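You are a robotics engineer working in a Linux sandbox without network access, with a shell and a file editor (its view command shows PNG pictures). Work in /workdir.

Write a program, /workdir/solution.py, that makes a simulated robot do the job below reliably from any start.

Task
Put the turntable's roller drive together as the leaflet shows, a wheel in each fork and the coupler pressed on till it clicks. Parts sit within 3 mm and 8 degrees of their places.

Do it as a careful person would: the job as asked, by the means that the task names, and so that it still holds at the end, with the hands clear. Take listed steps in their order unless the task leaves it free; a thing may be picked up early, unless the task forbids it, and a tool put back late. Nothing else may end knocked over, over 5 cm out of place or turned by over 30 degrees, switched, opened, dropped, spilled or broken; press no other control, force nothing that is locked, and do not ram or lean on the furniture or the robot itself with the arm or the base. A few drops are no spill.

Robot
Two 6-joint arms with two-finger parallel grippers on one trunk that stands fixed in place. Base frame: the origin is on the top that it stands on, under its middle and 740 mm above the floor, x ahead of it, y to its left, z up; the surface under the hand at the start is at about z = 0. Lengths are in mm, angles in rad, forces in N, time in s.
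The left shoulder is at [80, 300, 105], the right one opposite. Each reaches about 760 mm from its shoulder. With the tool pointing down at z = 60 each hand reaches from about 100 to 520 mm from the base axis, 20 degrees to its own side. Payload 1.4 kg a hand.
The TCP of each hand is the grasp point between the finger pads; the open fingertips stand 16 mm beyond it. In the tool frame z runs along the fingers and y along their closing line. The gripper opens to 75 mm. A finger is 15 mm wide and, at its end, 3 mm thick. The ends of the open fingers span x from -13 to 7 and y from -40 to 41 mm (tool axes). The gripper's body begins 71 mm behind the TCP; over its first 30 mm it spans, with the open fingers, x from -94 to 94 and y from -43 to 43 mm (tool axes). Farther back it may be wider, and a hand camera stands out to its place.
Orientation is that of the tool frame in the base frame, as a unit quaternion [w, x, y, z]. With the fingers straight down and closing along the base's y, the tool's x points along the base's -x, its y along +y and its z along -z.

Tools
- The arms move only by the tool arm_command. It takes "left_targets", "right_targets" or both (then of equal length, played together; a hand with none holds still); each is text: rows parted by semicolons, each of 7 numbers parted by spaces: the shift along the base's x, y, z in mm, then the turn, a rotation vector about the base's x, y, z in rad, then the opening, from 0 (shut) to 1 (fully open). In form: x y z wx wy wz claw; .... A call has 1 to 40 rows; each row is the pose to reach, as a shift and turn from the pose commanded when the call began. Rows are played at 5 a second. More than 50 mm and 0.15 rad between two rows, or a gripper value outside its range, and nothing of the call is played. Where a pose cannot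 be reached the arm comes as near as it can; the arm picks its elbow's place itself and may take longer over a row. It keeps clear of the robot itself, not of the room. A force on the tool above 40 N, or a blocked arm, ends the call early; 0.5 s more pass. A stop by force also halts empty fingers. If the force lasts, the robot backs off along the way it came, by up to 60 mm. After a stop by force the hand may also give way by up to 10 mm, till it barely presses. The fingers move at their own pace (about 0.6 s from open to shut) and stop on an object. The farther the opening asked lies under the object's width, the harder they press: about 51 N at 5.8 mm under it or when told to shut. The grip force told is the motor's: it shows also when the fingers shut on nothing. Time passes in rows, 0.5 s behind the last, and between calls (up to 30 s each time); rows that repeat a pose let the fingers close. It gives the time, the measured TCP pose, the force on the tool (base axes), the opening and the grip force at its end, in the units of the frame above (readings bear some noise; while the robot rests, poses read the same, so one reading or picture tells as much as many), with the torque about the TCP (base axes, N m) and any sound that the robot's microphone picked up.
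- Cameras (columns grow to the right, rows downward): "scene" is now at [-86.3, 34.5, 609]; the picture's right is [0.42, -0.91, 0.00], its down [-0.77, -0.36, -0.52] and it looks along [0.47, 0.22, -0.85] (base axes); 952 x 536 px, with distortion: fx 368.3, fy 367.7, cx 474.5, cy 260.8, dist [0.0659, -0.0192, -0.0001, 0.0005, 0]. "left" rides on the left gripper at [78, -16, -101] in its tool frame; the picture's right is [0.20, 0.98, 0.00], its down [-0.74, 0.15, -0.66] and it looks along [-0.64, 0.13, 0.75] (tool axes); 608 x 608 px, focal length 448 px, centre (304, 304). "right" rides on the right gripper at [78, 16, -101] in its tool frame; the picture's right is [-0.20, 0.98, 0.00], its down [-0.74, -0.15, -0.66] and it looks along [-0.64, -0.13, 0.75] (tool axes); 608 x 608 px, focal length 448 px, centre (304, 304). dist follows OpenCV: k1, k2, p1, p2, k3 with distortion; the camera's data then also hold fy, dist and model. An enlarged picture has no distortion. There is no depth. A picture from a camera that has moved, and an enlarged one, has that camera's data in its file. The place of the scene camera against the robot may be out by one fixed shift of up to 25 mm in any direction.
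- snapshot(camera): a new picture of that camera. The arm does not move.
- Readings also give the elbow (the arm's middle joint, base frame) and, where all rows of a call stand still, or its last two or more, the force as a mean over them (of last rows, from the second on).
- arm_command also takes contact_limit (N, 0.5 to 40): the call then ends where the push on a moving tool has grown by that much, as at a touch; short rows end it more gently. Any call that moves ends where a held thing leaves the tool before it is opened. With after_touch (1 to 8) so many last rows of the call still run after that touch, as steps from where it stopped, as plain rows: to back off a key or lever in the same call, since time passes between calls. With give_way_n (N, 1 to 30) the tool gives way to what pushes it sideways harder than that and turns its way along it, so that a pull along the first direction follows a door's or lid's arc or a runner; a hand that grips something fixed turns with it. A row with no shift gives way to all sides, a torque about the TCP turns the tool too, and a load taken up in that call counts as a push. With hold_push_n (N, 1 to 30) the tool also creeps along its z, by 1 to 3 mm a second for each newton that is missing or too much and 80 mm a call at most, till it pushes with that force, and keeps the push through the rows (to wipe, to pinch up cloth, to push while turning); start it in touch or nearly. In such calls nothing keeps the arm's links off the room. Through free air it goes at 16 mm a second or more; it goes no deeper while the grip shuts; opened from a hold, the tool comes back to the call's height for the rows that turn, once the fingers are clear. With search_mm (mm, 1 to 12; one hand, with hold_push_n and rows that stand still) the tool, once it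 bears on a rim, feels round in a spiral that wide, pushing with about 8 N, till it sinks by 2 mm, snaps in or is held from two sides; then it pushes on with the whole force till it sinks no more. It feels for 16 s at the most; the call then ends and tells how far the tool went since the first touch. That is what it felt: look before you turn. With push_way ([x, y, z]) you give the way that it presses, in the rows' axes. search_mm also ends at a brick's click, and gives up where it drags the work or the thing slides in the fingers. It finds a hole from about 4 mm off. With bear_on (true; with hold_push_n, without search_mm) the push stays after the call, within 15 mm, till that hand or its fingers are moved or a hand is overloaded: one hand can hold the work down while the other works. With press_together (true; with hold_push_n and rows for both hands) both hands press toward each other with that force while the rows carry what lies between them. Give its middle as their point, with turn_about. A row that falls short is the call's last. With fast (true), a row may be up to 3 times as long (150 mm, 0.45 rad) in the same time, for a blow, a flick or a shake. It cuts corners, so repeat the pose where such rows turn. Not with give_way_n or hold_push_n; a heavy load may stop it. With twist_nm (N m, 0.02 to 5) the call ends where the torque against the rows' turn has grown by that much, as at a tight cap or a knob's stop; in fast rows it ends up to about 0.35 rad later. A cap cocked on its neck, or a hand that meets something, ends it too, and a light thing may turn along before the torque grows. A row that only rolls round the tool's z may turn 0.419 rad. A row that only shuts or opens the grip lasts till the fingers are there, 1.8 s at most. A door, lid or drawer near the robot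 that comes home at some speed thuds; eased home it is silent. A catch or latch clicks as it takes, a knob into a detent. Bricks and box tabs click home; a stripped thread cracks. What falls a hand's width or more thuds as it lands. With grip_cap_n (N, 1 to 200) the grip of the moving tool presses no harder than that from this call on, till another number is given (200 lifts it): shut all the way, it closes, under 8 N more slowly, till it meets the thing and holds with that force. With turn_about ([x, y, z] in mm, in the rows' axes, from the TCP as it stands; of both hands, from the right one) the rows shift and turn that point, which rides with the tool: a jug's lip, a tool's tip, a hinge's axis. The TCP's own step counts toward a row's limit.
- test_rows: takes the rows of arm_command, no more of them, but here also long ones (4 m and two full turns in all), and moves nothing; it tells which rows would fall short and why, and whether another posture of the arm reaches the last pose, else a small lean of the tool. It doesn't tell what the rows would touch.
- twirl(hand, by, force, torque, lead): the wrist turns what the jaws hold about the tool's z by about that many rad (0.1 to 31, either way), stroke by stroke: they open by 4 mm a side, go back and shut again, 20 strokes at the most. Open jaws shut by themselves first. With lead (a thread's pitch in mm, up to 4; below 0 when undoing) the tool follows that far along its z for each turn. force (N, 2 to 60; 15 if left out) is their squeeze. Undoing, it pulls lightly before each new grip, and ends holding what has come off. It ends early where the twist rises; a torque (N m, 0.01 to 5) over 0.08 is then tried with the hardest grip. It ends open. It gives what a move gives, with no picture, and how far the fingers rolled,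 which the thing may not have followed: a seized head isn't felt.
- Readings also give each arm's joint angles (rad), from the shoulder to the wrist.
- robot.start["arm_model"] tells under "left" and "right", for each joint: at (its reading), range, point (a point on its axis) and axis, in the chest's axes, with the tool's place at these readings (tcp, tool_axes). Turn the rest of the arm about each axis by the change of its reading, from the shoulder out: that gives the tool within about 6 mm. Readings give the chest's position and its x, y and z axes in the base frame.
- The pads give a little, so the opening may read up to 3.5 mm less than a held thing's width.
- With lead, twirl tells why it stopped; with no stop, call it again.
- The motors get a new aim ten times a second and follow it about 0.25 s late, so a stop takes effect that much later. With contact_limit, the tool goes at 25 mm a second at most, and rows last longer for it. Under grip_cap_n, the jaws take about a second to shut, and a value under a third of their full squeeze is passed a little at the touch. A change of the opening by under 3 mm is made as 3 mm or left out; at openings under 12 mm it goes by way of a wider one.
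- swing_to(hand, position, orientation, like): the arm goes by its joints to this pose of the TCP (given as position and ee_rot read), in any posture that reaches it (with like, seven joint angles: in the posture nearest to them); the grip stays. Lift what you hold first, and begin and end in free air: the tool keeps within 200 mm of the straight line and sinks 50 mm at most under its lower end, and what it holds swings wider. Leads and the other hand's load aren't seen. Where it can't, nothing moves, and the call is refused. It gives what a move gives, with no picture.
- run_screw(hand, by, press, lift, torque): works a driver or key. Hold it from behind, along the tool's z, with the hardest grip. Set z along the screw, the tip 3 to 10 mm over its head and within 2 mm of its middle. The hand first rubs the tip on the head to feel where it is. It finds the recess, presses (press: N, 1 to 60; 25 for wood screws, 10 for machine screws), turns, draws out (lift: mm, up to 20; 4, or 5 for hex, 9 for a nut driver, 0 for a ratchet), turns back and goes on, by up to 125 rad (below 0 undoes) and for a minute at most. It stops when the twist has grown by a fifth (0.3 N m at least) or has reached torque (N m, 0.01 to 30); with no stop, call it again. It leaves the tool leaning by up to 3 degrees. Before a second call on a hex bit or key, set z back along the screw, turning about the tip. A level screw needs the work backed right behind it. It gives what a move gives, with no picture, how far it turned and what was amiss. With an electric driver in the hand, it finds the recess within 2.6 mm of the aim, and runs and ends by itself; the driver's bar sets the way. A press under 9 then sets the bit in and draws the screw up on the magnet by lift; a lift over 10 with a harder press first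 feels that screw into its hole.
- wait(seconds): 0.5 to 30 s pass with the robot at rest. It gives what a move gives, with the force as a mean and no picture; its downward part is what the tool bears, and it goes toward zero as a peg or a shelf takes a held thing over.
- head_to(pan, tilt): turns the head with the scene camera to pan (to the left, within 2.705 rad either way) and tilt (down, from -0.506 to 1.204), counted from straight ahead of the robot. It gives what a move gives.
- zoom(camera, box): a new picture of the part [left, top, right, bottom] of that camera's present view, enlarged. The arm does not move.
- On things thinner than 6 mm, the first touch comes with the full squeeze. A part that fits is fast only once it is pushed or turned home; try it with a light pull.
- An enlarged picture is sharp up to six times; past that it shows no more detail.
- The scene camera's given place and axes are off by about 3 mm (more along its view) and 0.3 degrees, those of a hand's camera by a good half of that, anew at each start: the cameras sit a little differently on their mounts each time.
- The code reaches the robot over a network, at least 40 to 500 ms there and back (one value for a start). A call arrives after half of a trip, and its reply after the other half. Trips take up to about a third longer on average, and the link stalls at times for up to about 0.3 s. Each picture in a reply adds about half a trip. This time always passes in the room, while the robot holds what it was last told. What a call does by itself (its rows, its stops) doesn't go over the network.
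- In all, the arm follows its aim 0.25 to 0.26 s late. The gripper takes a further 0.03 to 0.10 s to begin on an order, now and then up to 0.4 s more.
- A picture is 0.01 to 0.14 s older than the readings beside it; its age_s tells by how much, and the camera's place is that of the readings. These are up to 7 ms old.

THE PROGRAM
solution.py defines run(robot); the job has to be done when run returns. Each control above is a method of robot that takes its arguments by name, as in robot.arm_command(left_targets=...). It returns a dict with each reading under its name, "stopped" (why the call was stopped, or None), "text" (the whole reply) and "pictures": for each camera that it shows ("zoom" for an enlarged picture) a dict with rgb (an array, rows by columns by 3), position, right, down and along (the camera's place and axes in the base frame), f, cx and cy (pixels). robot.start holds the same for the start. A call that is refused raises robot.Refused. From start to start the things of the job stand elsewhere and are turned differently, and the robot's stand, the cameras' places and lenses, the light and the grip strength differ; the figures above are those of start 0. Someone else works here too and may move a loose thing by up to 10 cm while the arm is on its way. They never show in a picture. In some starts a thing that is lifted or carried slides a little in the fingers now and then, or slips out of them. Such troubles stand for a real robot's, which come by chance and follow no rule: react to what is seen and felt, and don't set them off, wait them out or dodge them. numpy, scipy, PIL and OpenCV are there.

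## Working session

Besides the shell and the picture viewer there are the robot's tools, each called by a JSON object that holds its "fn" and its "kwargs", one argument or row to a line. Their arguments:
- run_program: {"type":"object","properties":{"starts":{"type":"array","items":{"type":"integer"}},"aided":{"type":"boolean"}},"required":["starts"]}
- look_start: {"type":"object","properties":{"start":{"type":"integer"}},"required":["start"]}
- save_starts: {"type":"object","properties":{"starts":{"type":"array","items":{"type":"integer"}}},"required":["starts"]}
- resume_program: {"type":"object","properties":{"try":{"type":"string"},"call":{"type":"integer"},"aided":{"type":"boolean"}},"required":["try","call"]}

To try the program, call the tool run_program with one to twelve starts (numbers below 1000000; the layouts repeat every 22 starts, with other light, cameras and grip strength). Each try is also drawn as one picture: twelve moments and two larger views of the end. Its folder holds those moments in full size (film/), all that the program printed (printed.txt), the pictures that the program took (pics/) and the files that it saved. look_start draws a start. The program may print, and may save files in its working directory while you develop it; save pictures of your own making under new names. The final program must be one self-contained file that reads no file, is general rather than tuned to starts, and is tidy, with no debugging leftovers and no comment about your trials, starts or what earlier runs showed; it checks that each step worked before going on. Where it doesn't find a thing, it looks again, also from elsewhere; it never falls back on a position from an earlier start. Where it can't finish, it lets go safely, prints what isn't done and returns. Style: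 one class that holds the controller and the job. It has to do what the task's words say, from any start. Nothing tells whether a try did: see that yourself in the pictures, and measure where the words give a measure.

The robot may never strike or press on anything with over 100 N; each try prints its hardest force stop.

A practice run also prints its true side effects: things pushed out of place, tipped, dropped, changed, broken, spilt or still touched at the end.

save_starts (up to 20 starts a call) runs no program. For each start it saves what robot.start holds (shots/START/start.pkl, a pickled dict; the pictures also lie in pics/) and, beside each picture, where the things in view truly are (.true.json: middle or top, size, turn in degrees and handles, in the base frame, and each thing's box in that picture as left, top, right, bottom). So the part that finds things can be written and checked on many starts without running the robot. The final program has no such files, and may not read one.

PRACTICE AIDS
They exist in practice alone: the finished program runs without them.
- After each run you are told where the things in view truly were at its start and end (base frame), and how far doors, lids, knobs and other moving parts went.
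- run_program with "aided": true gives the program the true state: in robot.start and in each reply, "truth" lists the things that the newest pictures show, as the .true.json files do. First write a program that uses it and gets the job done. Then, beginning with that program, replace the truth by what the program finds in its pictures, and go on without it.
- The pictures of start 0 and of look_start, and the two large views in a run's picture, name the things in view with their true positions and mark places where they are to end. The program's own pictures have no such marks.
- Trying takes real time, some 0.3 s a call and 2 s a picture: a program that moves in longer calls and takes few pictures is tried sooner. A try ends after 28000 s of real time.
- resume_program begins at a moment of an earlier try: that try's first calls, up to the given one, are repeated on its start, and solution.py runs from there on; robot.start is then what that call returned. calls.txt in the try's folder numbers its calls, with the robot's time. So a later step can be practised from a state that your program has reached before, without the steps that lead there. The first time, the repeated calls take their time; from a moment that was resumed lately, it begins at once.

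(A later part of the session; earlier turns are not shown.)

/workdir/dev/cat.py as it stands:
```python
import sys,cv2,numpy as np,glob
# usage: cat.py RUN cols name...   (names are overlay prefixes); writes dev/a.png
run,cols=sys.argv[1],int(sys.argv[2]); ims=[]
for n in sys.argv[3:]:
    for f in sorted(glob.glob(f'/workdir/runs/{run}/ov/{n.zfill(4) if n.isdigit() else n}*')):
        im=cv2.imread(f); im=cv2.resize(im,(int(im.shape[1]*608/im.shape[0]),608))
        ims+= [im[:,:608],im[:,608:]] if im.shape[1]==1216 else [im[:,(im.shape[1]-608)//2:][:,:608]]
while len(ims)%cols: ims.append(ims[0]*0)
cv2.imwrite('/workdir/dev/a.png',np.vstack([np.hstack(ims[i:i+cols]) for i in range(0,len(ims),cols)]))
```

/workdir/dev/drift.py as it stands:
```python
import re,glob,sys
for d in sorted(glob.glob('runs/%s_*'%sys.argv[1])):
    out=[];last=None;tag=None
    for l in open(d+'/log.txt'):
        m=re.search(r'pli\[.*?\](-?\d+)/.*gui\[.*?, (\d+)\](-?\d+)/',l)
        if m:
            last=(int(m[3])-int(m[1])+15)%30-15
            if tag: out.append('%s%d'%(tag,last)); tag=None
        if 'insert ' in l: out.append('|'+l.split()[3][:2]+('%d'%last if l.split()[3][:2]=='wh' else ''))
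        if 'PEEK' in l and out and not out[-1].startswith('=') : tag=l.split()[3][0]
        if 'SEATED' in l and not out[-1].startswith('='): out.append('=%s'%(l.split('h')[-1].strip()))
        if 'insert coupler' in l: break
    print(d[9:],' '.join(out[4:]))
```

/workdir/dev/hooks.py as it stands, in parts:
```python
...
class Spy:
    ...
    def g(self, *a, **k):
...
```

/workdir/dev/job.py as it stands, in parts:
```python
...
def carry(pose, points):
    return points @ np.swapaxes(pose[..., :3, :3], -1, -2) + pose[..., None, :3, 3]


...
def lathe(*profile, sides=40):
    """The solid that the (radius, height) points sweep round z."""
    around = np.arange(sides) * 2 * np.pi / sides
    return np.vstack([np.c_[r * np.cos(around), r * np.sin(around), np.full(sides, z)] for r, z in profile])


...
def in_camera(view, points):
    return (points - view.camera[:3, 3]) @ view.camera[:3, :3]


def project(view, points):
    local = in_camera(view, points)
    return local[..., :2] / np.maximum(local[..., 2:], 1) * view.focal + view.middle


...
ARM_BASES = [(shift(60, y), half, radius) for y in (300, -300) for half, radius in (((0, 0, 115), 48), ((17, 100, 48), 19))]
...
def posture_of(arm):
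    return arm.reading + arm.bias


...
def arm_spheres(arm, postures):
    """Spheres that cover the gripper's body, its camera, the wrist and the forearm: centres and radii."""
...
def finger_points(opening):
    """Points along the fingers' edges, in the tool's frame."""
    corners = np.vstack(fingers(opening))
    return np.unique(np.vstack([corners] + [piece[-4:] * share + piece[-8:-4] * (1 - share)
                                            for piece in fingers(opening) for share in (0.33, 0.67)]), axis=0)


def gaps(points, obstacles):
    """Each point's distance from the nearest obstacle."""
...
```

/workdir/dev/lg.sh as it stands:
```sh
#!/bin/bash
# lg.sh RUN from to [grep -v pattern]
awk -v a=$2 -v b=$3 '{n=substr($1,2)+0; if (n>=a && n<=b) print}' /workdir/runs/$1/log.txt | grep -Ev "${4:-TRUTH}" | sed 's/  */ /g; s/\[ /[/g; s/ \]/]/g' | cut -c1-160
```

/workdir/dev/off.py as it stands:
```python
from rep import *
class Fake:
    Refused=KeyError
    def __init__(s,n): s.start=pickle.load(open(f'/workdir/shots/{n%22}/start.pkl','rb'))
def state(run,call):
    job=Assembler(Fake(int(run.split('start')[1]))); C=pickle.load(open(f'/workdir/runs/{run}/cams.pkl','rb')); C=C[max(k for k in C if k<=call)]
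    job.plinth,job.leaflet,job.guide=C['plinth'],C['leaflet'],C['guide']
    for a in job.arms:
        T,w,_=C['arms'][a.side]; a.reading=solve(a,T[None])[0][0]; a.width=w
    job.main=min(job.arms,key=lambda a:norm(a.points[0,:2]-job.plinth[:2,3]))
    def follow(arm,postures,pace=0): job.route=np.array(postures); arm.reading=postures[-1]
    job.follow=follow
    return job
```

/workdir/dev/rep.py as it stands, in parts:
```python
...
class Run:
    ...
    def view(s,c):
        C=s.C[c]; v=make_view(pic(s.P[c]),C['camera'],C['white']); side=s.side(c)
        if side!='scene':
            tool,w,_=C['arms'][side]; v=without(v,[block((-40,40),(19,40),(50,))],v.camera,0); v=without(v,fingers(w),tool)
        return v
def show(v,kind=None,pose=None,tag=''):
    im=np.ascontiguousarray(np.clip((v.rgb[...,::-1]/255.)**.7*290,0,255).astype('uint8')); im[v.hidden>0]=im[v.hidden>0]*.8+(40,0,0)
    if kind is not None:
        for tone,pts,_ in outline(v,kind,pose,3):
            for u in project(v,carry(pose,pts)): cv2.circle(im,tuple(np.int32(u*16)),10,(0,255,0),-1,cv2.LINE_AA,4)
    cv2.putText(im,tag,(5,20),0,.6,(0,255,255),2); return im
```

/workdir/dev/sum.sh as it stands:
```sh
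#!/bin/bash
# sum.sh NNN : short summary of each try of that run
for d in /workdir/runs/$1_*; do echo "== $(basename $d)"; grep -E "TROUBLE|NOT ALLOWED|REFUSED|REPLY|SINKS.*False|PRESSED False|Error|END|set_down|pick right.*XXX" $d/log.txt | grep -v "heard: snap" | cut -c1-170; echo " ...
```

{"fn": "run_program", "kwargs": {
  "starts": [18,21,43,8,1,0,17,5,9,12,13,11],
  "aided": true
}}

```text
start 18: the program ran to its end; ended at 415 s after 389 calls; force stops 0; side effects: none; picture: runs/025_start18/film.png
truly, at the start (base frame, mm): turntable plinth middle [263.0, 278.0, 30.0], turned -106.0 degrees; roller guide middle [161.0, 532.0, 8.0], turned -80.0 degrees; turntable wheel middle [354.0, 19.0, 11.0], turned 38.0 degrees; turntable wheel middle [36.0, 95.0, 11.0], turned 64.0 degrees; turntable wheel middle [326.0, 100.0, 11.0], turned 100.0 degrees; drive coupler middle [103.0, 55.0, 9.0], turned 110.0 degrees; leaflet middle [532.0, 319.0, 133.0], turned -86.0 degrees; wheel rest middle [182.0, -35.0, 4.0], turned -90.0 degrees
truly, at the end (base frame, mm): turntable plinth middle [263.0, 278.0, 30.0], turned -106.0 degrees; roller guide middle [279.0, 274.0, 42.0], turned -106.0 degrees; turntable wheel middle [341.0, 257.0, 45.0], turned 164.0 degrees; turntable wheel middle [244.0, 356.0, 45.0], turned 104.0 degrees; turntable wheel middle [206.0, 222.0, 45.0], turned -136.0 degrees; drive coupler middle [263.0, 278.0, 60.0], turned 134.0 degrees; leaflet middle [532.0, 319.0, 133.0], turned -86.0 degrees; wheel rest middle [182.0, -35.0, 4.0], turned -90.0 degrees
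Trying again, as the roller guide is no longer where it was seen.

start 21: the program ran to its end; ended at 423 s after 424 calls; force stops 0; side effects: none; picture: runs/025_start21/film.png
truly, at the start (base frame, mm): turntable plinth middle [289.0, 331.0, 30.0], turned 92.0 degrees; roller guide middle [310.0, 643.0, 8.0], turned 97.0 degrees; turntable wheel middle [163.0, -15.0, 11.0], turned -128.0 degrees; turntable wheel middle [52.0, 158.0, 11.0], turned -38.0 degrees; turntable wheel middle [310.0, 166.0, 11.0], turned -76.0 degrees; drive coupler middle [136.0, 114.0, 9.0], turned 156.0 degrees; leaflet middle [554.0, 338.0, 133.0], turned -97.0 degrees; wheel rest middle [232.0, 15.0, 4.0], turned -90.0 degrees
truly, at the end (base frame, mm): turntable plinth middle [289.0, 331.0, 30.0], turned 92.0 degrees; roller guide middle [281.0, 316.0, 42.0], turned 152.0 degrees; turntable wheel middle [370.0, 333.0, 45.0], turned 2.0 degrees; turntable wheel middle [247.0, 398.0, 45.0], turned -58.0 degrees; turntable wheel middle [251.0, 260.0, 45.0], turned 61.0 degrees; drive coupler middle [289.0, 331.0, 60.0], turned 152.0 degrees; leaflet middle [554.0, 338.0, 133.0], turned -97.0 degrees; wheel rest middle [232.0, 15.0, 4.0], turned -90.0 degrees
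Trying again, as the roller guide is no longer where it was seen.
Trying again, as the left arm has no clear posture for its next step.

start 43: the program ran to its end; ended at 426 s after 399 calls; force stops 0; side effects: none; picture: runs/025_start43/film.png
truly, at the start (base frame, mm): turntable plinth middle [289.0, 331.0, 30.0], turned 92.0 degrees; roller guide middle [310.0, 643.0, 8.0], turned 97.0 degrees; turntable wheel middle [163.0, -15.0, 11.0], turned -128.0 degrees; turntable wheel middle [52.0, 158.0, 11.0], turned -38.0 degrees; turntable wheel middle [310.0, 166.0, 11.0], turned -76.0 degrees; drive coupler middle [136.0, 114.0, 9.0], turned 156.0 degrees; leaflet middle [554.0, 338.0, 133.0], turned -97.0 degrees; wheel rest middle [232.0, 15.0, 4.0], turned -90.0 degrees
truly, at the end (base frame, mm): turntable plinth middle [289.0, 331.0, 30.0], turned 92.0 degrees; roller guide middle [282.0, 316.0, 42.0], turned 152.0 degrees; turntable wheel middle [369.0, 333.0, 45.0], turned 2.0 degrees; turntable wheel middle [247.0, 399.0, 45.0], turned -58.0 degrees; turntable wheel middle [252.0, 260.0, 45.0], turned 61.0 degrees; drive coupler middle [289.0, 331.0, 60.0], turned 151.0 degrees; leaflet middle [554.0, 338.0, 133.0], turned -97.0 degrees; wheel rest middle [232.0, 15.0, 4.0], turned -90.0 degrees
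Trying again, as the left arm has no clear posture for its next step.

start 8: the program ran to its end; ended at 367 s after 281 calls; force stops 0; side effects: none; picture: runs/025_start8/film.png
truly, at the start (base frame, mm): turntable plinth middle [241.0, 236.0, 30.0], turned 177.0 degrees; roller guide middle [201.0, 563.0, 8.0], turned -32.0 degrees; turntable wheel middle [83.0, 94.0, 11.0], turned -25.0 degrees; turntable wheel middle [122.0, -3.0, 11.0], turned 12.0 degrees; turntable wheel middle [330.0, 0.0, 11.0], turned -1.0 degrees; drive coupler middle [-41.0, 96.0, 9.0], turned -141.0 degrees; leaflet middle [551.0, 288.0, 133.0], turned -89.0 degrees; wheel rest middle [182.0, -35.0, 4.0], turned -90.0 degrees
truly, at the end (base frame, mm): turntable plinth middle [241.0, 236.0, 30.0], turned 177.0 degrees; roller guide middle [257.0, 235.0, 42.0], turned -92.0 degrees; turntable wheel middle [199.0, 168.0, 45.0], turned -122.0 degrees; turntable wheel middle [321.0, 233.0, 45.0], turned -2.0 degrees; turntable wheel middle [203.0, 307.0, 45.0], turned -62.0 degrees; drive coupler middle [241.0, 236.0, 60.0], turned 28.0 degrees; leaflet middle [551.0, 288.0, 133.0], turned -89.0 degrees; wheel rest middle [182.0, -35.0, 4.0], turned -90.0 degrees

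start 1: the program ran to its end; ended at 723 s after 477 calls; force stops 0; side effects: none; picture: runs/025_start1/film.png
truly, at the start (base frame, mm): turntable plinth middle [323.0, 360.0, 30.0], turned -80.0 degrees; roller guide middle [353.0, 619.0, 8.0], turned 25.0 degrees; turntable wheel middle [308.0, 21.0, 11.0], turned 44.0 degrees; turntable wheel middle [206.0, 163.0, 11.0], turned -41.0 degrees; drive coupler middle [394.0, 78.0, 9.0], turned 179.0 degrees; wheel rest middle [232.0, 15.0, 4.0], turned -90.0 degrees
truly, at the end (base frame, mm): turntable plinth middle [323.0, 360.0, 30.0], turned -80.0 degrees; roller guide middle [339.0, 364.0, 42.0], turned -80.0 degrees; turntable wheel middle [401.0, 375.0, 45.0], turned 10.0 degrees; turntable wheel middle [296.0, 285.0, 45.0], turned -110.0 degrees; drive coupler middle [323.0, 360.0, 60.0], turned 160.0 degrees; wheel rest middle [232.0, 15.0, 4.0], turned -90.0 degrees; leaflet middle [589.0, 344.0, 133.0], turned -89.0 degrees
Trying again, as the left arm was stopped: out of reach.
Trying again, as the hand does not come to its mark.

start 0: the program ran to its end; ended at 379 s after 308 calls; force stops 0; side effects: none; picture: runs/025_start0/film.png
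truly, at the start (base frame, mm): turntable plinth middle [242.0, 268.0, 30.0], turned 91.0 degrees; roller guide middle [229.0, 569.0, 8.0], turned -133.0 degrees; turntable wheel middle [317.0, 15.0, 11.0], turned -171.0 degrees; turntable wheel middle [315.0, 70.0, 11.0], turned 103.0 degrees; turntable wheel middle [104.0, 40.0, 11.0], turned -72.0 degrees; drive coupler middle [-15.0, 126.0, 9.0], turned 73.0 degrees; leaflet middle [514.0, 340.0, 133.0], turned -100.0 degrees; wheel rest middle [182.0, -35.0, 4.0], turned -90.0 degrees
truly, at the end (base frame, mm): turntable plinth middle [242.0, 268.0, 30.0], turned 91.0 degrees; roller guide middle [234.0, 252.0, 42.0], turned 153.0 degrees; turntable wheel middle [322.0, 270.0, 45.0], turned -178.0 degrees; turntable wheel middle [199.0, 335.0, 45.0], turned 123.0 degrees; turntable wheel middle [206.0, 196.0, 45.0], turned -117.0 degrees; drive coupler middle [242.0, 268.0, 60.0], turned 152.0 degrees; leaflet middle [514.0, 340.0, 133.0], turned -100.0 degrees; wheel rest middle [182.0, -35.0, 4.0], turned -90.0 degrees

start 17: the program ran to its end; ended at 386 s after 336 calls; force stops 0; side effects: none; picture: runs/025_start17/film.png
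truly, at the start (base frame, mm): turntable plinth middle [341.0, 122.0, 30.0], turned 88.0 degrees; roller guide middle [305.0, 420.0, 8.0], turned 79.0 degrees; turntable wheel middle [148.0, -137.0, 11.0], turned 109.0 degrees; turntable wheel middle [342.0, -150.0, 11.0], turned -173.0 degrees; turntable wheel middle [227.0, -321.0, 11.0], turned 21.0 degrees; drive coupler middle [79.0, -43.0, 9.0], turned 95.0 degrees; wheel rest middle [232.0, -185.0, 4.0], turned -90.0 degrees; leaflet middle [595.0, 122.0, 133.0], turned -87.0 degrees
truly, at the end (base frame, mm): turntable plinth middle [341.0, 122.0, 30.0], turned 88.0 degrees; roller guide middle [358.0, 122.0, 42.0], turned -93.0 degrees; turntable wheel middle [304.0, 194.0, 45.0], turned 117.0 degrees; turntable wheel middle [421.0, 118.0, 45.0], turned 177.0 degrees; turntable wheel middle [298.0, 55.0, 45.0], turned 57.0 degrees; drive coupler middle [341.0, 122.0, 60.0], turned 28.0 degrees; wheel rest middle [232.0, -185.0, 4.0], turned -90.0 degrees; leaflet middle [595.0, 122.0, 133.0], turned -87.0 degrees

start 5: the program ran to its end; ended at 415 s after 334 calls; force stops 0; side effects: none; picture: runs/025_start5/film.png
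truly, at the start (base frame, mm): turntable plinth middle [278.0, 264.0, 30.0], turned 87.0 degrees; roller guide middle [264.0, 528.0, 8.0], turned -142.0 degrees; turntable wheel middle [281.0, -205.0, 11.0], turned 130.0 degrees; turntable wheel middle [149.0, 54.0, 11.0], turned 37.0 degrees; turntable wheel middle [329.0, 37.0, 11.0], turned 174.0 degrees; drive coupler middle [278.0, 67.0, 9.0], turned -93.0 degrees; leaflet middle [595.0, 199.0, 133.0], turned -91.0 degrees; wheel rest middle [232.0, -85.0, 4.0], turned -90.0 degrees
truly, at the end (base frame, mm): turntable plinth middle [278.0, 264.0, 30.0], turned 87.0 degrees; roller guide middle [295.0, 262.0, 42.0], turned -93.0 degrees; turntable wheel middle [234.0, 196.0, 45.0], turned 57.0 degrees; turntable wheel middle [242.0, 335.0, 45.0], turned -63.0 degrees; turntable wheel middle [358.0, 258.0, 45.0], turned 177.0 degrees; drive coupler middle [278.0, 264.0, 60.0], turned -94.0 degrees; wheel rest middle [232.0, -85.0, 4.0], turned -90.0 degrees; leaflet middle [595.0, 199.0, 133.0], turned -91.0 degrees

start 9: the program ran to its end; ended at 384 s after 295 calls; force stops 0; side effects: none; picture: runs/025_start9/film.png
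truly, at the start (base frame, mm): turntable plinth middle [332.0, 201.0, 30.0], turned -97.0 degrees; roller guide middle [263.0, 525.0, 8.0], turned 59.0 degrees; turntable wheel middle [80.0, 146.0, 11.0], turned 11.0 degrees; turntable wheel middle [141.0, 8.0, 11.0], turned 12.0 degrees; turntable wheel middle [430.0, -50.0, 11.0], turned 177.0 degrees; drive coupler middle [105.0, 81.0, 9.0], turned -34.0 degrees; leaflet middle [587.0, 248.0, 133.0], turned -86.0 degrees; wheel rest middle [232.0, -85.0, 4.0], turned -90.0 degrees
truly, at the end (base frame, mm): turntable plinth middle [332.0, 201.0, 30.0], turned -97.0 degrees; roller guide middle [321.0, 188.0, 42.0], turned 143.0 degrees; turntable wheel middle [283.0, 138.0, 45.0], turned 53.0 degrees; turntable wheel middle [301.0, 276.0, 45.0], turned -67.0 degrees; turntable wheel middle [411.0, 191.0, 45.0], turned 173.0 degrees; drive coupler middle [332.0, 201.0, 60.0], turned 22.0 degrees; wheel rest middle [232.0, -85.0, 4.0], turned -90.0 degrees; leaflet middle [587.0, 248.0, 133.0], turned -86.0 degrees

start 12: the program ran to its end; ended at 475 s after 314 calls; force stops 0; side effects: none; picture: runs/025_start12/film.png
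truly, at the start (base frame, mm): turntable plinth middle [341.0, 291.0, 30.0], turned 95.0 degrees; roller guide middle [232.0, 621.0, 8.0], turned -51.0 degrees; turntable wheel middle [131.0, -41.0, 11.0], turned -161.0 degrees; turntable wheel middle [347.0, 94.0, 11.0], turned 175.0 degrees; turntable wheel middle [118.0, 86.0, 11.0], turned 154.0 degrees; drive coupler middle [340.0, 26.0, 9.0], turned 63.0 degrees; leaflet middle [591.0, 382.0, 133.0], turned -89.0 degrees; wheel rest middle [232.0, 15.0, 4.0], turned -90.0 degrees
truly, at the end (base frame, mm): turntable plinth middle [341.0, 291.0, 30.0], turned 95.0 degrees; roller guide middle [357.0, 292.0, 42.0], turned -85.0 degrees; turntable wheel middle [421.0, 297.0, 45.0], turned -175.0 degrees; turntable wheel middle [296.0, 356.0, 45.0], turned 125.0 degrees; turntable wheel middle [306.0, 218.0, 45.0], turned -115.0 degrees; drive coupler middle [341.0, 291.0, 60.0], turned 35.0 degrees; wheel rest middle [232.0, 15.0, 4.0], turned -90.0 degrees; leaflet middle [591.0, 382.0, 133.0], turned -89.0 degrees

start 13: the program ran to its end; ended at 426 s after 283 calls; force stops 0; side effects: none; picture: runs/025_start13/film.png
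truly, at the start (base frame, mm): turntable plinth middle [317.0, 285.0, 30.0], turned -92.0 degrees; roller guide middle [284.0, 572.0, 8.0], turned -165.0 degrees; turntable wheel middle [296.0, 15.0, 11.0], turned 41.0 degrees; turntable wheel middle [184.0, 63.0, 11.0], turned 109.0 degrees; turntable wheel middle [308.0, 59.0, 11.0], turned 177.0 degrees; drive coupler middle [189.0, 131.0, 9.0], turned 87.0 degrees; leaflet middle [575.0, 327.0, 133.0], turned -88.0 degrees; wheel rest middle [232.0, 15.0, 4.0], turned -90.0 degrees
truly, at the end (base frame, mm): turntable plinth middle [317.0, 285.0, 30.0], turned -92.0 degrees; roller guide middle [308.0, 272.0, 42.0], turned 149.0 degrees; turntable wheel middle [277.0, 356.0, 45.0], turned 119.0 degrees; turntable wheel middle [275.0, 218.0, 45.0], turned -121.0 degrees; turntable wheel middle [396.0, 284.0, 45.0], turned 179.0 degrees; drive coupler middle [317.0, 285.0, 60.0], turned 29.0 degrees; leaflet middle [575.0, 327.0, 133.0], turned -88.0 degrees; wheel rest middle [232.0, 15.0, 4.0], turned -90.0 degrees

start 11: the program ran to its end; ended at 335 s after 306 calls; force stops 0; side effects: none; picture: runs/025_start11/film.png
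truly, at the start (base frame, mm): turntable plinth middle [296.0, 248.0, 30.0], turned 8.0 degrees; roller guide middle [259.0, 500.0, 8.0], turned -27.0 degrees; turntable wheel middle [457.0, 67.0, 11.0], turned 143.0 degrees; turntable wheel middle [340.0, 67.0, 11.0], turned 175.0 degrees; turntable wheel middle [327.0, -1.0, 11.0], turned -154.0 degrees; drive coupler middle [152.0, 77.0, 9.0], turned -177.0 degrees; leaflet middle [552.0, 380.0, 133.0], turned -94.0 degrees; wheel rest middle [232.0, 15.0, 4.0], turned -90.0 degrees
truly, at the end (base frame, mm): turntable plinth middle [296.0, 248.0, 30.0], turned 8.0 degrees; roller guide middle [313.0, 250.0, 42.0], turned -84.0 degrees; turntable wheel middle [264.0, 175.0, 45.0], turned 67.0 degrees; turntable wheel middle [376.0, 257.0, 45.0], turned -173.0 degrees; turntable wheel middle [249.0, 314.0, 45.0], turned 126.0 degrees; drive coupler middle [296.0, 248.0, 60.0], turned -82.0 degrees; leaflet middle [552.0, 380.0, 133.0], turned -94.0 degrees; wheel rest middle [232.0, 15.0, 4.0], turned -90.0 degrees
```

```bash
cd /workdir; . dev/env; dev/sum.sh 025 | grep -v "NOT ALLOWED" | cut -c1-260; python dev/drift.py 025 | cut -c1-200
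```

```text
== 025_start0
[308 378s] END real 551 s, cpu 49
   seated: 7 looks: 4 eases: 20 last: [305 370s]    TRUTH pli[242, 268, 30]91/0 gui[234, 252, 42]153/0 whe[199, 335, 45]123/0 whe[206, 196, 45]-117/3 cou[242, 268, 60]152/0
== 025_start1
[249 367s]    REPLY arm_command None ["left hand out of reach, approached as far as the arm can: row 2 (row 2: the arm would meet the robot's body; short by 12.0 mm and 0
[250 369s] !! TROUBLE in follow the left arm was stopped: out of reach
[310 465s] !! TROUBLE in descend the hand does not come to its mark
[338 506s] set_down left
[477 723s] END real 871 s, cpu 67
   seated: 7 looks: 4 eases: 42 last: [474 715s]    TRUTH pli[323, 360, 30]-80/0 gui[339, 364, 42]-80/0 whe[296, 285, 45]-110/0 whe[272, 422, 45]-50/17 cou[323, 360, 60]160/0
== 025_start11
[306 335s] END real 516 s, cpu 40
   seated: 7 looks: 2 eases: 28 last: [303 327s]    TRUTH pli[296, 248, 30]8/0 gui[313, 250, 42]-84/0 whe[264, 175, 45]67/0 whe[376, 257, 45]-173/0 whe[249, 314, 45]126/17 cou[296, 248, 60]-82/0
== 025_start12
[216 322s] SINKS 8.5 False 11.2
[314 475s] END real 637 s, cpu 44
   seated: 7 looks: 3 eases: 24 last: [311 467s]    TRUTH pli[341, 291, 30]95/0 gui[357, 292, 42]-85/0 whe[421, 297, 45]-175/5 whe[296, 356, 45]125/18 whe[306, 218, 45]-115/0 cou[341, 291, 60]35/0
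== 025_start13
[283 426s] END real 582 s, cpu 37
   seated: 7 looks: 2 eases: 21 last: [280 418s]    TRUTH pli[317, 285, 30]-92/0 gui[308, 272, 42]149/0 whe[277, 356, 45]119/0 whe[275, 218, 45]-121/0 whe[396, 284, 45]179/1 cou[317, 285, 60]29/0
== 025_start17
[189 208s] set_down right
[336 386s] END real 565 s, cpu 41
   seated: 7 looks: 1 eases: 23 last: [333 377s]    TRUTH pli[341, 122, 30]88/0 gui[358, 122, 42]-93/0 whe[304, 194, 45]117/18 whe[421, 118, 45]177/0 whe[298, 55, 45]57/0 cou[341, 122, 60]28/0
== 025_start18
[46 50s] !! TROUBLE in descend the roller guide is no longer where it was seen
[189 201s] set_down left
[389 415s] END real 656 s, cpu 63
   seated: 7 looks: 3 eases: 26 last: [386 409s]    TRUTH pli[263, 278, 30]-106/0 gui[279, 274, 42]-106/0 whe[341, 257, 45]164/18 whe[244, 356, 45]104/18 whe[206, 222, 45]-136/0 cou[263, 278, 60]134/0
== 025_start21
[43 45s] !! TROUBLE in pick the roller guide is no longer where it was seen
[204 177s] !! TROUBLE in visit the left arm has no clear posture for its next step
[232 214s] set_down right
[424 423s] END real 691 s, cpu 68
   seated: 7 looks: 2 eases: 26 last: [421 418s]    TRUTH pli[289, 331, 30]92/0 gui[281, 316, 42]152/0 whe[370, 333, 45]2/1 whe[247, 398, 45]-58/1 whe[251, 260, 45]61/0 cou[289, 331, 60]152/0
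== 025_start43
[176 156s] !! TROUBLE in visit the left arm has no clear posture for its next step
[207 200s] set_down right
[399 426s] END real 630 s, cpu 56
   seated: 7 looks: 2 eases: 26 last: [396 420s]    TRUTH pli[289, 331, 30]92/0 gui[282, 316, 42]152/0 whe[369, 333, 45]2/16 whe[247, 399, 45]-58/36 whe[252, 260, 45]61/0 cou[289, 331, 60]151/0
== 025_start5
[155 185s] set_down right
[334 415s] END real 577 s, cpu 41
   seated: 7 looks: 2 eases: 24 last: [331 408s]    TRUTH pli[278, 264, 30]87/0 gui[295, 262, 42]-93/0 whe[234, 196, 45]57/0 whe[242, 335, 45]-63/0 whe[358, 258, 45]177/12 cou[278, 264, 60]-94/0
== 025_start8
[281 367s] END real 541 s, cpu 37
   seated: 7 looks: 2 eases: 19 last: [278 358s]    TRUTH pli[241, 236, 30]177/0 gui[257, 235, 42]-92/0 whe[199, 168, 45]-122/0 whe[203, 307, 45]-62/0 cou[241, 236, 60]28/0
== 025_start9
[295 384s] END real 542 s, cpu 36
   seated: 7 looks: 2 eases: 23 last: [292 376s]    TRUTH pli[332, 201, 30]-97/0 gui[321, 188, 42]143/0 whe[283, 138, 45]53/0 whe[301, 276, 45]-67/0 whe[411, 191, 45]173/0 cou[332, 201, 60]22/0
start0 |wh0 s0 s0 b0 o0 =-0.0 |wh0 s1 s1 b1 o1 =1.2 |wh1 s1 s2 b2 o2 =1.4 |co
start1 |wh0 s1 s1 b1 o1 =0.8 |wh1 s2 s3 b3 o3 =2.8 |wh3 s3 s2 b0 o0 =0.1 |co
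start11 |wh0 s-1 s-1 b-1 o-1 =-0.4 |wh-1 s-1 s-1 b-1 o-1 =-0.2 |wh-1 s0 s-2 b-2 o-2 =-1.3 |co
start12 |wh0 s0 s1 b1 o2 =2.4 |wh2 s2 s2 b2 o2 =2.5 |wh2 s3 s2 s-1 b-1 o-1 =-0.1 |co
start13 |wh0 s1 s1 b1 o1 =0.6 |wh1 s1 s1 b1 o1 =0.6 |wh1 s0 s1 b1 o1 =0.7 |co
start17 |wh0 s-1 s0 b0 o0 =0.0 |wh0 s0 s-1 b-1 o-1 =-0.2 |wh-1 s-1 s-1 b-1 o-1 =-0.6 |co
start18 |wh0 s0 s0 b0 o0 =-0.1 |wh0 s1 s0 b0 o0 =0.9 |wh0 s0 s0 b0 o0 =0.8 |co
start21 |wh0 s0 s0 b0 o0 =-0.8 |wh0 s-1 s-1 b-1 o-1 =-1.6 |wh-1 s0 s0 b0 o0 =-0.8 |co
start43 |wh0 s0 s0 b0 o0 =-0.8 |wh0 s0 s0 b0 o0 =-0.2 |wh0 s1 s0 b0 o0 =-0.2 |co
start5 |wh0 s0 s0 b0 o0 =-0.2 |wh0 s0 s0 b0 o0 =-0.2 |wh0 s2 s0 b0 o0 =-0.6 |co
start8 |wh1 s0 s1 b1 o1 =1.0 |wh1 s2 s1 b1 o1 =0.5 |wh1 s1 s1 b1 o1 =0.5 |co
start9 |wh0 s1 s0 b0 o0 =0.3 |wh0 s1 s0 b0 o0 =0.5 |wh0 s0 s0 b0 o0 =-0.2 |co
```

```bash
cd /workdir; dev/lg.sh 025_start1 232 340 'TRUTH|fit plinth' | cut -c1-190
```

```text
[233 350s] follow l [119.69 379.73 118.45] err [-0.06 -0.52 -0.05] dq [0. -5. 2. -0. -1. 1.] F [1.1, 1.8, 0.3] w 32.0
[233 350s] visit left lean 0 q [-0.97 -0.5 2.18 1.46 1.57 0.08]
[237 350s] fit wheel 0.96 [126.11 400.44 11.88] h54.3 t[1.84 -1.47] moved [-0.14 -0.56 0.88] [1.38 1.91 -5.72]
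[237 350s] park right
[237 350s] bother left 41.5
[237 350s] bother right inf
[237 350s] pick left wheel 
[238 355s] grip left 35 -> 35.0 0.1
[239 355s] NOT ALLOWED 29 36 [-0.97 -0.05 2.35 1.11 1.57 -0.02]
[241 359s] follow l [125.68 400.05 61.39] err [-0.56 -0.77 0.06] dq [4. -4. 3. 1. 3. 2.] F [0.0, -0.7, 0.5] w 35.0
[241 359s] visit left lean 18 q [-0.83 -0.11 2.24 1.3 1.71 0.15]
[243 359s] fit wheel 0.92 [123.93 398.49 11.28] h54.2 t[-1.85 1.73] moved [-0.07 -0.26 0.28] [-1.64 -1.94 -5.83]
[245 363s] follow l [123.7 397.15 62.05] err [-0.27 -1.31 0.47] dq [1. -7. 3. 2. -3. -2.] F [0.9, 0.7, 0.0] w 35.0
[245 363s] visit left lean 18 q [-0.84 -0.12 2.24 1.31 1.71 0.15]
[245 363s] descend left 
[246 363s] fit wheel 0.91 [123.92 398.37 11.48] h54.4 t[-3.13 2.5] moved [-0.06 -0.08 0.25] [-2.27 -3.32 0.14]
[246 363s] AIM [14.08 8.19 47.52] [-0.13 -0.15 -0.24]
[247 365s] follow l [122.93 398.42 32.44] err [-1.01 0.11 -1.29] dq [-3. -1. 6. -6. 3. 0.] F [-0.3, 0.6, 1.7] w 35.0
[248 365s] fit wheel 0.89 [123.51 398.31 11.46] h54.3 t[-2.19 1.9] moved [-0.43 0. 0.07] [-1.75 -2.33 -0.14]
[248 365s] AIM [5.57 4.11 19.44] [0.24 0.05 0.26]
[249 367s] REPLY arm_command None ["left hand out of reach, approached as far as the arm can: row 2 (row 2: the arm would meet the robot's body; short by 12.0 m
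[250 369s] !! TROUBLE in follow the left arm was stopped: out of reach
[250 369s] withdraw
[252 372s] follow l [122.43 397.32 71.61] err [-0.82 -1.12 -0.51] dq [0. -4. 6. -1. -0. 3.] F [1.2, -0.1, -1.1] w 35.0
[252 372s] fetch wheel 
[252 372s] find wheel
[254 372s] fit wheel 0.94 [123.76 398.38 11.41] h54.3 t[-5.23 4.11] moved [0.53 -1.9 5.17] [-3.86 -5.44 -5.63]
[254 372s] fit wheel 0.94 [123.76 398.39 11.38] h54.4 t[-5.11 4.02] moved [0.51 -0.36 0.38] [-3.77 -5.31 -5.62]
[254 372s] park right
[254 372s] bother left 74.6
[254 372s] bother right inf
[254 372s] pick left wheel 
[255 375s] grip left 35 -> 35.0 0.1
[256 375s] NOT ALLOWED 28 36 [-1.11 -0.06 2.32 1.19 1.46 -0.19]
[257 375s] NOT ALLOWED 29 36 [-0.85 -0.04 2.36 1.13 1.71 0.14]
[258 375s] NOT ALLOWED 29 36 [-1.23 0.02 2.33 1.17 1.31 -0.37]
[259 375s] NOT ALLOWED 28 36 [-0.97 -0.08 2.33 1.17 1.58 -0.02]
[261 381s] follow l [123.6 397.43 64.3] err [-0.15 -1.07 0.18] dq [-1. -2. 1. 2. -6. -4.] F [-0.4, 0.1, 0.1] w 35.0
[261 381s] visit left lean 25 q [-0.72 -0.07 2.23 1.34 1.83 0.32]
[263 381s] fit wheel 0.95 [124.32 398.31 11.35] h54.3 t[1.76 -0.53] moved [0.32 -0.44 0.35] [0.44 1.79 -5.71]
[264 381s] NOT ALLOWED 29 36 [-0.68 -0.12 2.4 1.11 1.87 0.33]
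[265 381s] NOT ALLOWED 28 36 [-1.1 -0.05 2.31 1.19 1.43 -0.19]
[267 386s] follow l [123.66 397.55 64.93] err [-0.8 -0.78 0.57] dq [-1. -1. 1. 4. -1. -2.] F [-1.9, 0.0, -0.8] w 35.0
[267 386s] visit left lean 25 q [-0.71 -0.07 2.22 1.35 1.83 0.33]
[267 386s] descend left 
[268 386s] fit wheel 0.96 [124.02 397.85 11.55] h54.4 t[3.15 -1.49] moved [-0.45 -0.48 0.29] [1.9 2.82 -0.06]
[268 386s] AIM [13.19 17.3 45.33] [-0.14 0.11 -0.]
[269 388s] follow l [123.18 397.34 36.69] err [-1. -0.53 0.18] dq [-2. 1. 1. 3. -0. -2.] F [0.1, 1.0, 1.1] w 35.0
[270 388s] fit wheel 0.87 [124.03 398.09 11.48] h54.6 t[0.77 0.04] moved [-0.16 0.22 0.06] [0.39 0.41 0.02]
[270 388s] AIM [6.59 7.8 19.64] [-0.31 0.27 -0.02]
[271 390s] follow l [122.93 397.05 22.83] err [-1.22 -1.04 8.37] dq [-0. -16. -18. 42. -1. -2.] F [-0.5, 0.7, 11.8] w 34.7
[273 396s] ease l err [3.8 4.33 6.72] dq [-2. -18. -16. 42. 3. -4.] trim [0. -3. 0. 1. -1. -1.] F [0.2, -0.8, 9.0]
[274 396s] fit wheel 0.83 [123.67 398.66 10.95] h55.1 t[-0.15 0.49] moved [-0.49 0.56 -0.42] [-0.16 -0.42 0.42]
[274 396s] AIM [4.11 3.8 7.3] [-0.34 0.54 -0.56]
[275 398s] follow l [122.86 396.88 22.01] err [-0.85 -1.8 7.95] dq [-2. -16. -17. 40. -8. -6.] F [0.1, -1.4, 15.2] w 34.7
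[277 403s] ease l err [3.74 3.01 7.1] dq [5. -21. -15. 40. 1. 1.] trim [1. 6. 8. -20. -2. 1.] F [-1.0, 0.3, 11.2]
[278 403s] fit wheel 0.83 [124.38 399.1 10.64] h55.1 t[-2.17 1.85] moved [0.65 0.42 -0.32] [-1.62 -2.34 -0.02]
[278 403s] AIM [4.48 3.39 7.1] [-0.11 0.27 -0.22]
[279 405s] follow l [122.95 397.3 21.94] err [-1.45 -1.84 8.12] dq [4. -23. -12. 39. -0. -1.] F [0.3, -0.7, 20.6] w 34.3
[281 411s] ease l err [4.78 3.55 7.62] dq [1. -14. -20. 49. -2. -6.] trim [-1. 17. 15. -20. -3. 1.] F [1.4, -0.2, 15.4]
[282 411s] fit wheel 0.83 [124.65 399.24 10.72] h55.0 t[-0.79 0.59] moved [0.24 0.09 -0.01] [-0.38 -0.94 -0.14]
[282 411s] AIM [4.93 3.69 7.55] [-1.01 0.68 -0.19]
[283 413s] follow l [122.65 397.31 22.85] err [-1.98 -1.93 8.97] dq [-2. -11. -20. 49. -3. -7.] F [2.9, 0.2, 20.4] w 34.7
[285 419s] ease l err [5.13 3.91 7.24] dq [-4. -15. -18. 49. -3. -7.] trim [-1. 20. 20. -20. -2. 4.] F [-0.1, -1.0, 15.0]
[286 419s] fit wheel 0.83 [124.41 399.3 10.99] h55.0 t[-0.58 0.53] moved [-0.23 0.03 0.2] [-0.51 -0.6 0.05]
[286 419s] AIM [5.01 3.64 7.14] [-0.83 0.51 -0.12]
[287 421s] follow l [122.09 397.18 22.33] err [-2.32 -2.11 8.23] dq [-0. -13. -16. 44. -1. -4.] F [0.5, -0.7, 19.6] w 34.7
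[289 426s] ease l err [4.72 3.92 7.27] dq [3. -11. -20. 49. 4. 3.] trim [1. 20. 20. -20. -0. 8.] F [2.3, -0.6, 16.6]
[290 426s] fit wheel 0.85 [124.78 399.58 10.71] h55.0 t[0.39 -0.28] moved [0.34 0.28 -0.28] [0.35 0.33 -0.07]
[290 426s] AIM [5.16 4.13 7.39] [-0.55 1. -0.02]
[291 428s] follow l [122.21 396.83 22.72] err [-2.54 -2.75 8.84] dq [-1. -11. -18. 49. -4. -4.] F [1.9, 0.8, 20.8] w 34.3
[293 434s] ease l err [5.84 3.98 6.92] dq [0. -15. -16. 49. 0. 1.] trim [-1. 20. 20. -20. -2. 6.] F [0.3, 0.5, 15.7]
[294 434s] fit wheel 0.87 [124.39 399.09 10.75] h55.0 t[0.38 -0.18] moved [-0.38 -0.52 -0.03] [0.18 0.39 0.05]
[294 434s] AIM [5.24 3.98 7.11] [-0.59 0.76 0.]
[295 436s] follow l [122.21 396.78 22.69] err [-2.18 -2.31 8.79] dq [4. -13. -17. 48. 1. 0.] F [2.1, 1.4, 19.4] w 34.5
[297 442s] ease l err [5.08 4.09 7.15] dq [2. -15. -17. 49. 4. 4.] trim [-1. 20. 20. -20. -2. 5.] F [1.0, 0.0, 15.6]
[298 442s] fit wheel 0.85 [124.59 399.24 10.93] h55.0 t[-1.77 1.31] moved [0.18 0.13 0.12] [-1.26 -1.8 0.]
[298 442s] AIM [5.24 4.12 6.96] [-0.37 0.87 0.03]
[299 444s] follow l [122.01 396.99 22.86] err [-2.57 -2.25 8.82] dq [-1. -15. -16. 47. -1. -2.] F [1.0, 0.4, 19.9] w 34.5
[301 450s] ease l err [5.51 3.98 6.71] dq [-0. -13. -16. 48. 1. 0.] trim [-2. 20. 20. -20. -4. 3.] F [1.5, 0.3, 16.8]
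[302 450s] fit wheel 0.87 [124.57 399.1 10.62] h55.0 t[0.41 -0.13] moved [-0.03 -0.16 -0.33] [0.18 0.38 0.01]
[302 450s] AIM [5.46 4.16 7.01] [-0.6 0.8 -0.01]
[303 452s] follow l [122.28 396.69 22.74] err [-2.31 -2.44 8.93] dq [2. -15. -17. 48. -1. 0.] F [1.0, 1.4, 19.0] w 34.3
[305 458s] ease l err [5.89 4.65 7.33] dq [-1. -13. -19. 53. 1. -3.] trim [-2. 20. 20. -20. -5. 3.] F [0.9, -0.2, 16.7]
[306 458s] fit wheel 0.87 [124.32 399.17 11.09] h54.9 t[-0.24 0.24] moved [-0.28 0.03 0.37] [-0.15 -0.3 -0.12]
[306 458s] AIM [5.68 4.29 7.11] [-0.87 1. 0.02]
[307 459s] follow l [122.45 396.94 22.88] err [-1.86 -2.22 8.71] dq [2. -10. -19. 48. -2. -0.] F [1.6, 1.8, 19.3] w 34.5
[309 465s] ease l err [5.61 4.45 6.56] dq [-1. -14. -15. 48. 2. -0.] trim [-1. 20. 20. -20. -5. 4.] F [0.6, 0.3, 14.8]
[310 465s] fit wheel 0.88 [124.2 399.13 10.93] h55.0 t[-0.41 0.49] moved [-0.13 -0.05 -0.14] [-0.45 -0.44 0.09]
[310 465s] AIM [5.56 4.42 6.73] [-0.52 0.84 -0.06]
[310 465s] !! TROUBLE in descend the hand does not come to its mark
[310 465s] withdraw
[311 468s] follow l [119.22 394.55 66.74] err [-1.75 -2.47 -6.29] dq [1. 21. 20. -17. -2. 6.] F [1.1, -0.2, -0.7] w 35.0
[311 468s] fetch wheel 
[311 468s] find wheel
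[313 468s] fit wheel 0.96 [124.08 397.95 12.] h55.0 t[-7.79 5.92] moved [-0.41 1.1 -3.61] [-5.61 -8.08 -4.94]
[313 468s] park right
[313 468s] bother left 147.5
[313 468s] bother right inf
[313 468s] pick left wheel 
[314 471s] grip left 35 -> 35.0 0.0
[315 471s] NOT ALLOWED 30 36 [-0.66 -0.09 2.44 1.04 1.85 0.36]
[317 476s] follow l [123.33 397.21 54.62] err [-0.63 -1.14 -6.41] dq [2. 24. 16. -19. 1. 3.] F [-0.8, 0.2, 1.4] w 35.0
[317 476s] visit left lean 11 q [-0.91 -0.25 2.32 1.24 1.7 0.33]
[319 476s] fit wheel 0.90 [124.45 399.37 12.03] h55.0 t[0.81 -0.71] moved [0.45 -0.88 1.03] [0.67 0.84 -5.01]
[321 480s] follow l [123.06 397.33 56.29] err [-0.79 -1.37 -5.35] dq [-5. 17. 15. -15. -4. -0.] F [0.4, 0.7, 1.5] w 35.0
[321 480s] visit left lean 11 q [-0.92 -0.27 2.32 1.24 1.7 0.33]
[321 480s] descend left 
[322 480s] fit wheel 0.93 [123.72 398.69 11.44] h55.0 t[0.71 -0.57] moved [-0.13 -0.01 -0.2] [0.56 0.68 0.01]
[322 480s] AIM [5.21 7.66 43.91] [-0.93 0.43 0.3]
[323 482s] follow l [121.92 395.09 26.36] err [-1.6 -3.38 -6.93] dq [1. 24. 20. -19. -3. 3.] F [-0.8, 1.0, 1.5] w 35.0
[325 487s] ease l err [2.92 -1.75 -6.99] dq [3. 20. 21. -21. -6. 5.] trim [-1. 20. 20. -20. -7. 4.] F [-0.1, 0.6, 0.8]
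[326 487s] fit wheel 0.90 [123.26 398.1 11.43] h54.9 t[2.83 -1.87] moved [-0.27 -0.37 0.14] [1.84 2.84 -0.12]
[326 487s] AIM [4.35 1.79 14.54] [-0.94 0.36 0.25]
[327 489s] follow l [120.92 395.36 29.63] err [-2.23 -2.61 -3.69] dq [-6. 5. 16. -9. -3. 0.] F [0.7, -1.3, -0.4] w 35.0
[329 494s] ease l err [2.49 -0.02 -4.17] dq [-3. 12. 13. -9. -3. 2.] trim [-2. 10. 10. -9. -4. 2.] F [-0.1, 0.2, -0.3]
[330 494s] fit wheel 0.91 [123.05 397.75 11.22] h54.8 t[1.56 -0.97] moved [-0.1 -0.22 -0.1] [1.07 1.49 -0.06]
[330 494s] AIM [4.15 3.68 17.55] [-0.8 0.42 0.4]
[331 496s] follow l [122.2 396.76 10.42] err [-0.81 -0.95 -0.75] dq [-2. 7. 1. 1. -1. -0.] F [-1.0, -0.3, 0.9] w 35.0
[332 496s] fit wheel 0.88 [123.36 398.42 10.9] h54.7 t[-4.12 3.01] moved [0.35 0.71 -0.26] [-2.92 -4.19 -0.08]
[332 496s] AIM [1.9 0.43 -0.73] [-0.47 0.28 0.19]
[334 501s] ease l err [0.67 -0.12 -0.94] dq [-2. 6. 1. -2. -3. -5.] trim [-0. 4. 3. -5. -2. 1.] F [0.4, -0.8, -0.6]
[335 501s] fit wheel 0.91 [122.95 398.21 11.28] h55.2 t[-0.64 0.65] moved [-0.44 -0.25 0.35] [-0.6 -0.68 0.43]
[335 501s] AIM [0.26 -0.5 -1.2] [-0.34 -0.02 -0.57]
[336 504s] grip left 0 -> 22.4 21.0
[337 506s] follow l [123.91 397.3 49.95] err [0.67 -0.37 -2.] dq [4. 3. 6. -8. 0. 7.] F [0.5, -0.4, -0.5] w 22.4
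[338 506s] fit wheel 0.88 [124.16 397.49 51.35] h55.2 t[-0.01 -0.17] moved [-0.06 -0.09 0.25] [0.24 -0.16 -0.37]
[338 506s] held [0.37 0.07 10.07] [1.01 -7.73 14.82] skew 30.4
[338 506s] set_down left
```

```bash
cd /workdir; . dev/env; python - <<'E'
from off import *
R=Run('025_start1')
ks=[k for k in R.P if 250<k<276]; print([(k,os.path.basename(R.P[k])) for k in ks])
job=state('025_start1',274); arm=job.arms[0]; T=R.C[274]['arms']['left'][0]; print(T.round(2))
c,r=arm_spheres(arm,posture_of(arm)); print(np.c_[c,r,gaps(c,ARM_BASES)-r].round())
tips=carry(T,finger_points(35)); g=gaps(tips,ARM_BASES); i=np.argsort(g)[:5]; print(np.c_[tips[i],g[i]].round(), finger_points(35)[i])
E
python dev/cat.py 025_start1 3 232 236 253 262 270 274 2>&1 | tail -3; ls runs/025_start1/film
```

```text
[(253, '286_left.png'), (254, '287_zoom.png'), (262, '296_left.png'), (263, '297_zoom.png'), (268, '302_zoom.png'), (270, '304_zoom.png'), (274, '309_zoom.png')]
[[ -0.48  -0.76  -0.43 127.04]
 [ -0.84   0.55  -0.03 398.18]
 [  0.26   0.35  -0.9   33.23]
 [  0.     0.     0.     1.  ]]
[[217. 448.  84.  26. 108.]
 [181. 474. 101.  26.  94.]
 [204. 424.  91.  26.  92.]
 [167. 451. 108.  26.  77.]
 [190. 401.  98.  26.  81.]
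 [154. 427. 115.  26.  65.]
 [202. 439. 135.  33. 109.]
 [219. 440. 171.  33. 140.]
 [159. 376. 138.  14.  66.]
 [145. 328. 139.  19.  29.]
 [262. 476. 151.  42. 166.]
 [109. 343. 343.  70. 159.]
 [150. 378. 311.  60. 149.]
 [191. 414. 279.  50. 157.]
 [240. 457. 241.  42. 187.]]
[[102. 404.  28.   7.]
 [103. 405.  27.   7.]
 [104. 402.  26.   8.]
 [104. 401.  28.   8.]
 [105. 405.  36.   9.]] [[ 5.45 20.5  15.  ]
 [ 4.75 20.   16.  ]
 [ 6.3  17.5  16.  ]
 [ 7.   17.5  15.  ]
 [ 5.6  21.9   6.49]]
00_0s.png
01_29s.png
02_62s.png
03_110s.png
04_161s.png
05_228s.png
06_297s.png
07_375s.png
08_494s.png
09_540s.png
10_617s.png
11_723s.png
```

View /workdir/dev/a.png

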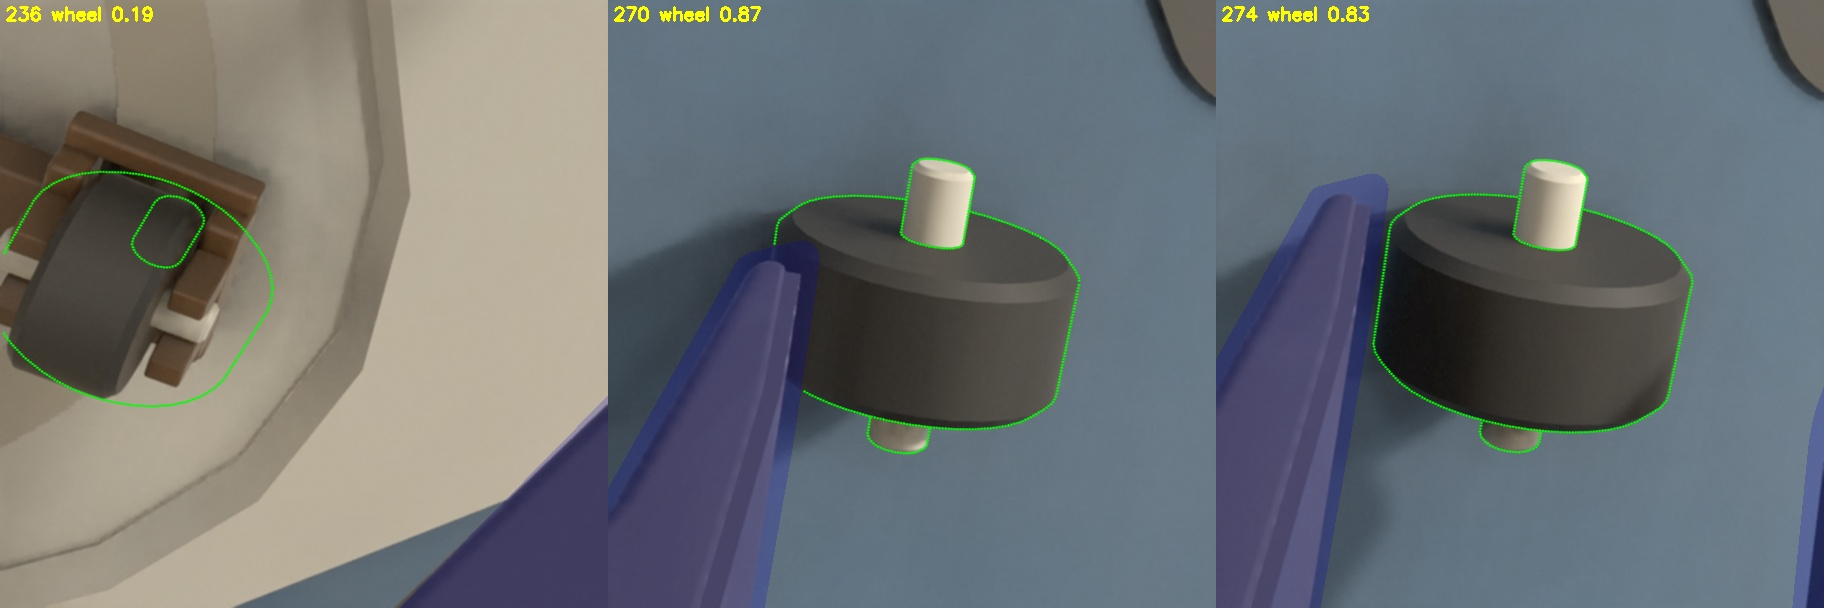

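```bash
cd /workdir; . dev/env; python - <<'E'
from off import *
R=Run('025_start1')
ims=[]
for k in (253,262):
    v=R.view(k); im=show(v)
    for pose,half,rad in ARM_BASES[:2]:
        pts=np.vstack([lathe((rad,half[2]))+(sx*half[0],sy*half[1],0) for sx in(1,-1) for sy in (1,-1)])
        P=carry(pose,pts); P=P[in_camera(v,P)[:,2]>20]
        if len(P): cv2.polylines(im,[cv2.convexHull(project(v,P).astype(np.int32))],True,(0,255,0),1)
    ims.append(im)
f=cv2.imread('runs/025_start1/film/07_375s.png'); f=cv2.resize(f,None,fx=608/f.shape[0],fy=608/f.shape[0])
cv2.imwrite('dev/a.png',np.hstack(ims+[f]))
E
```

```text
(no output)
```

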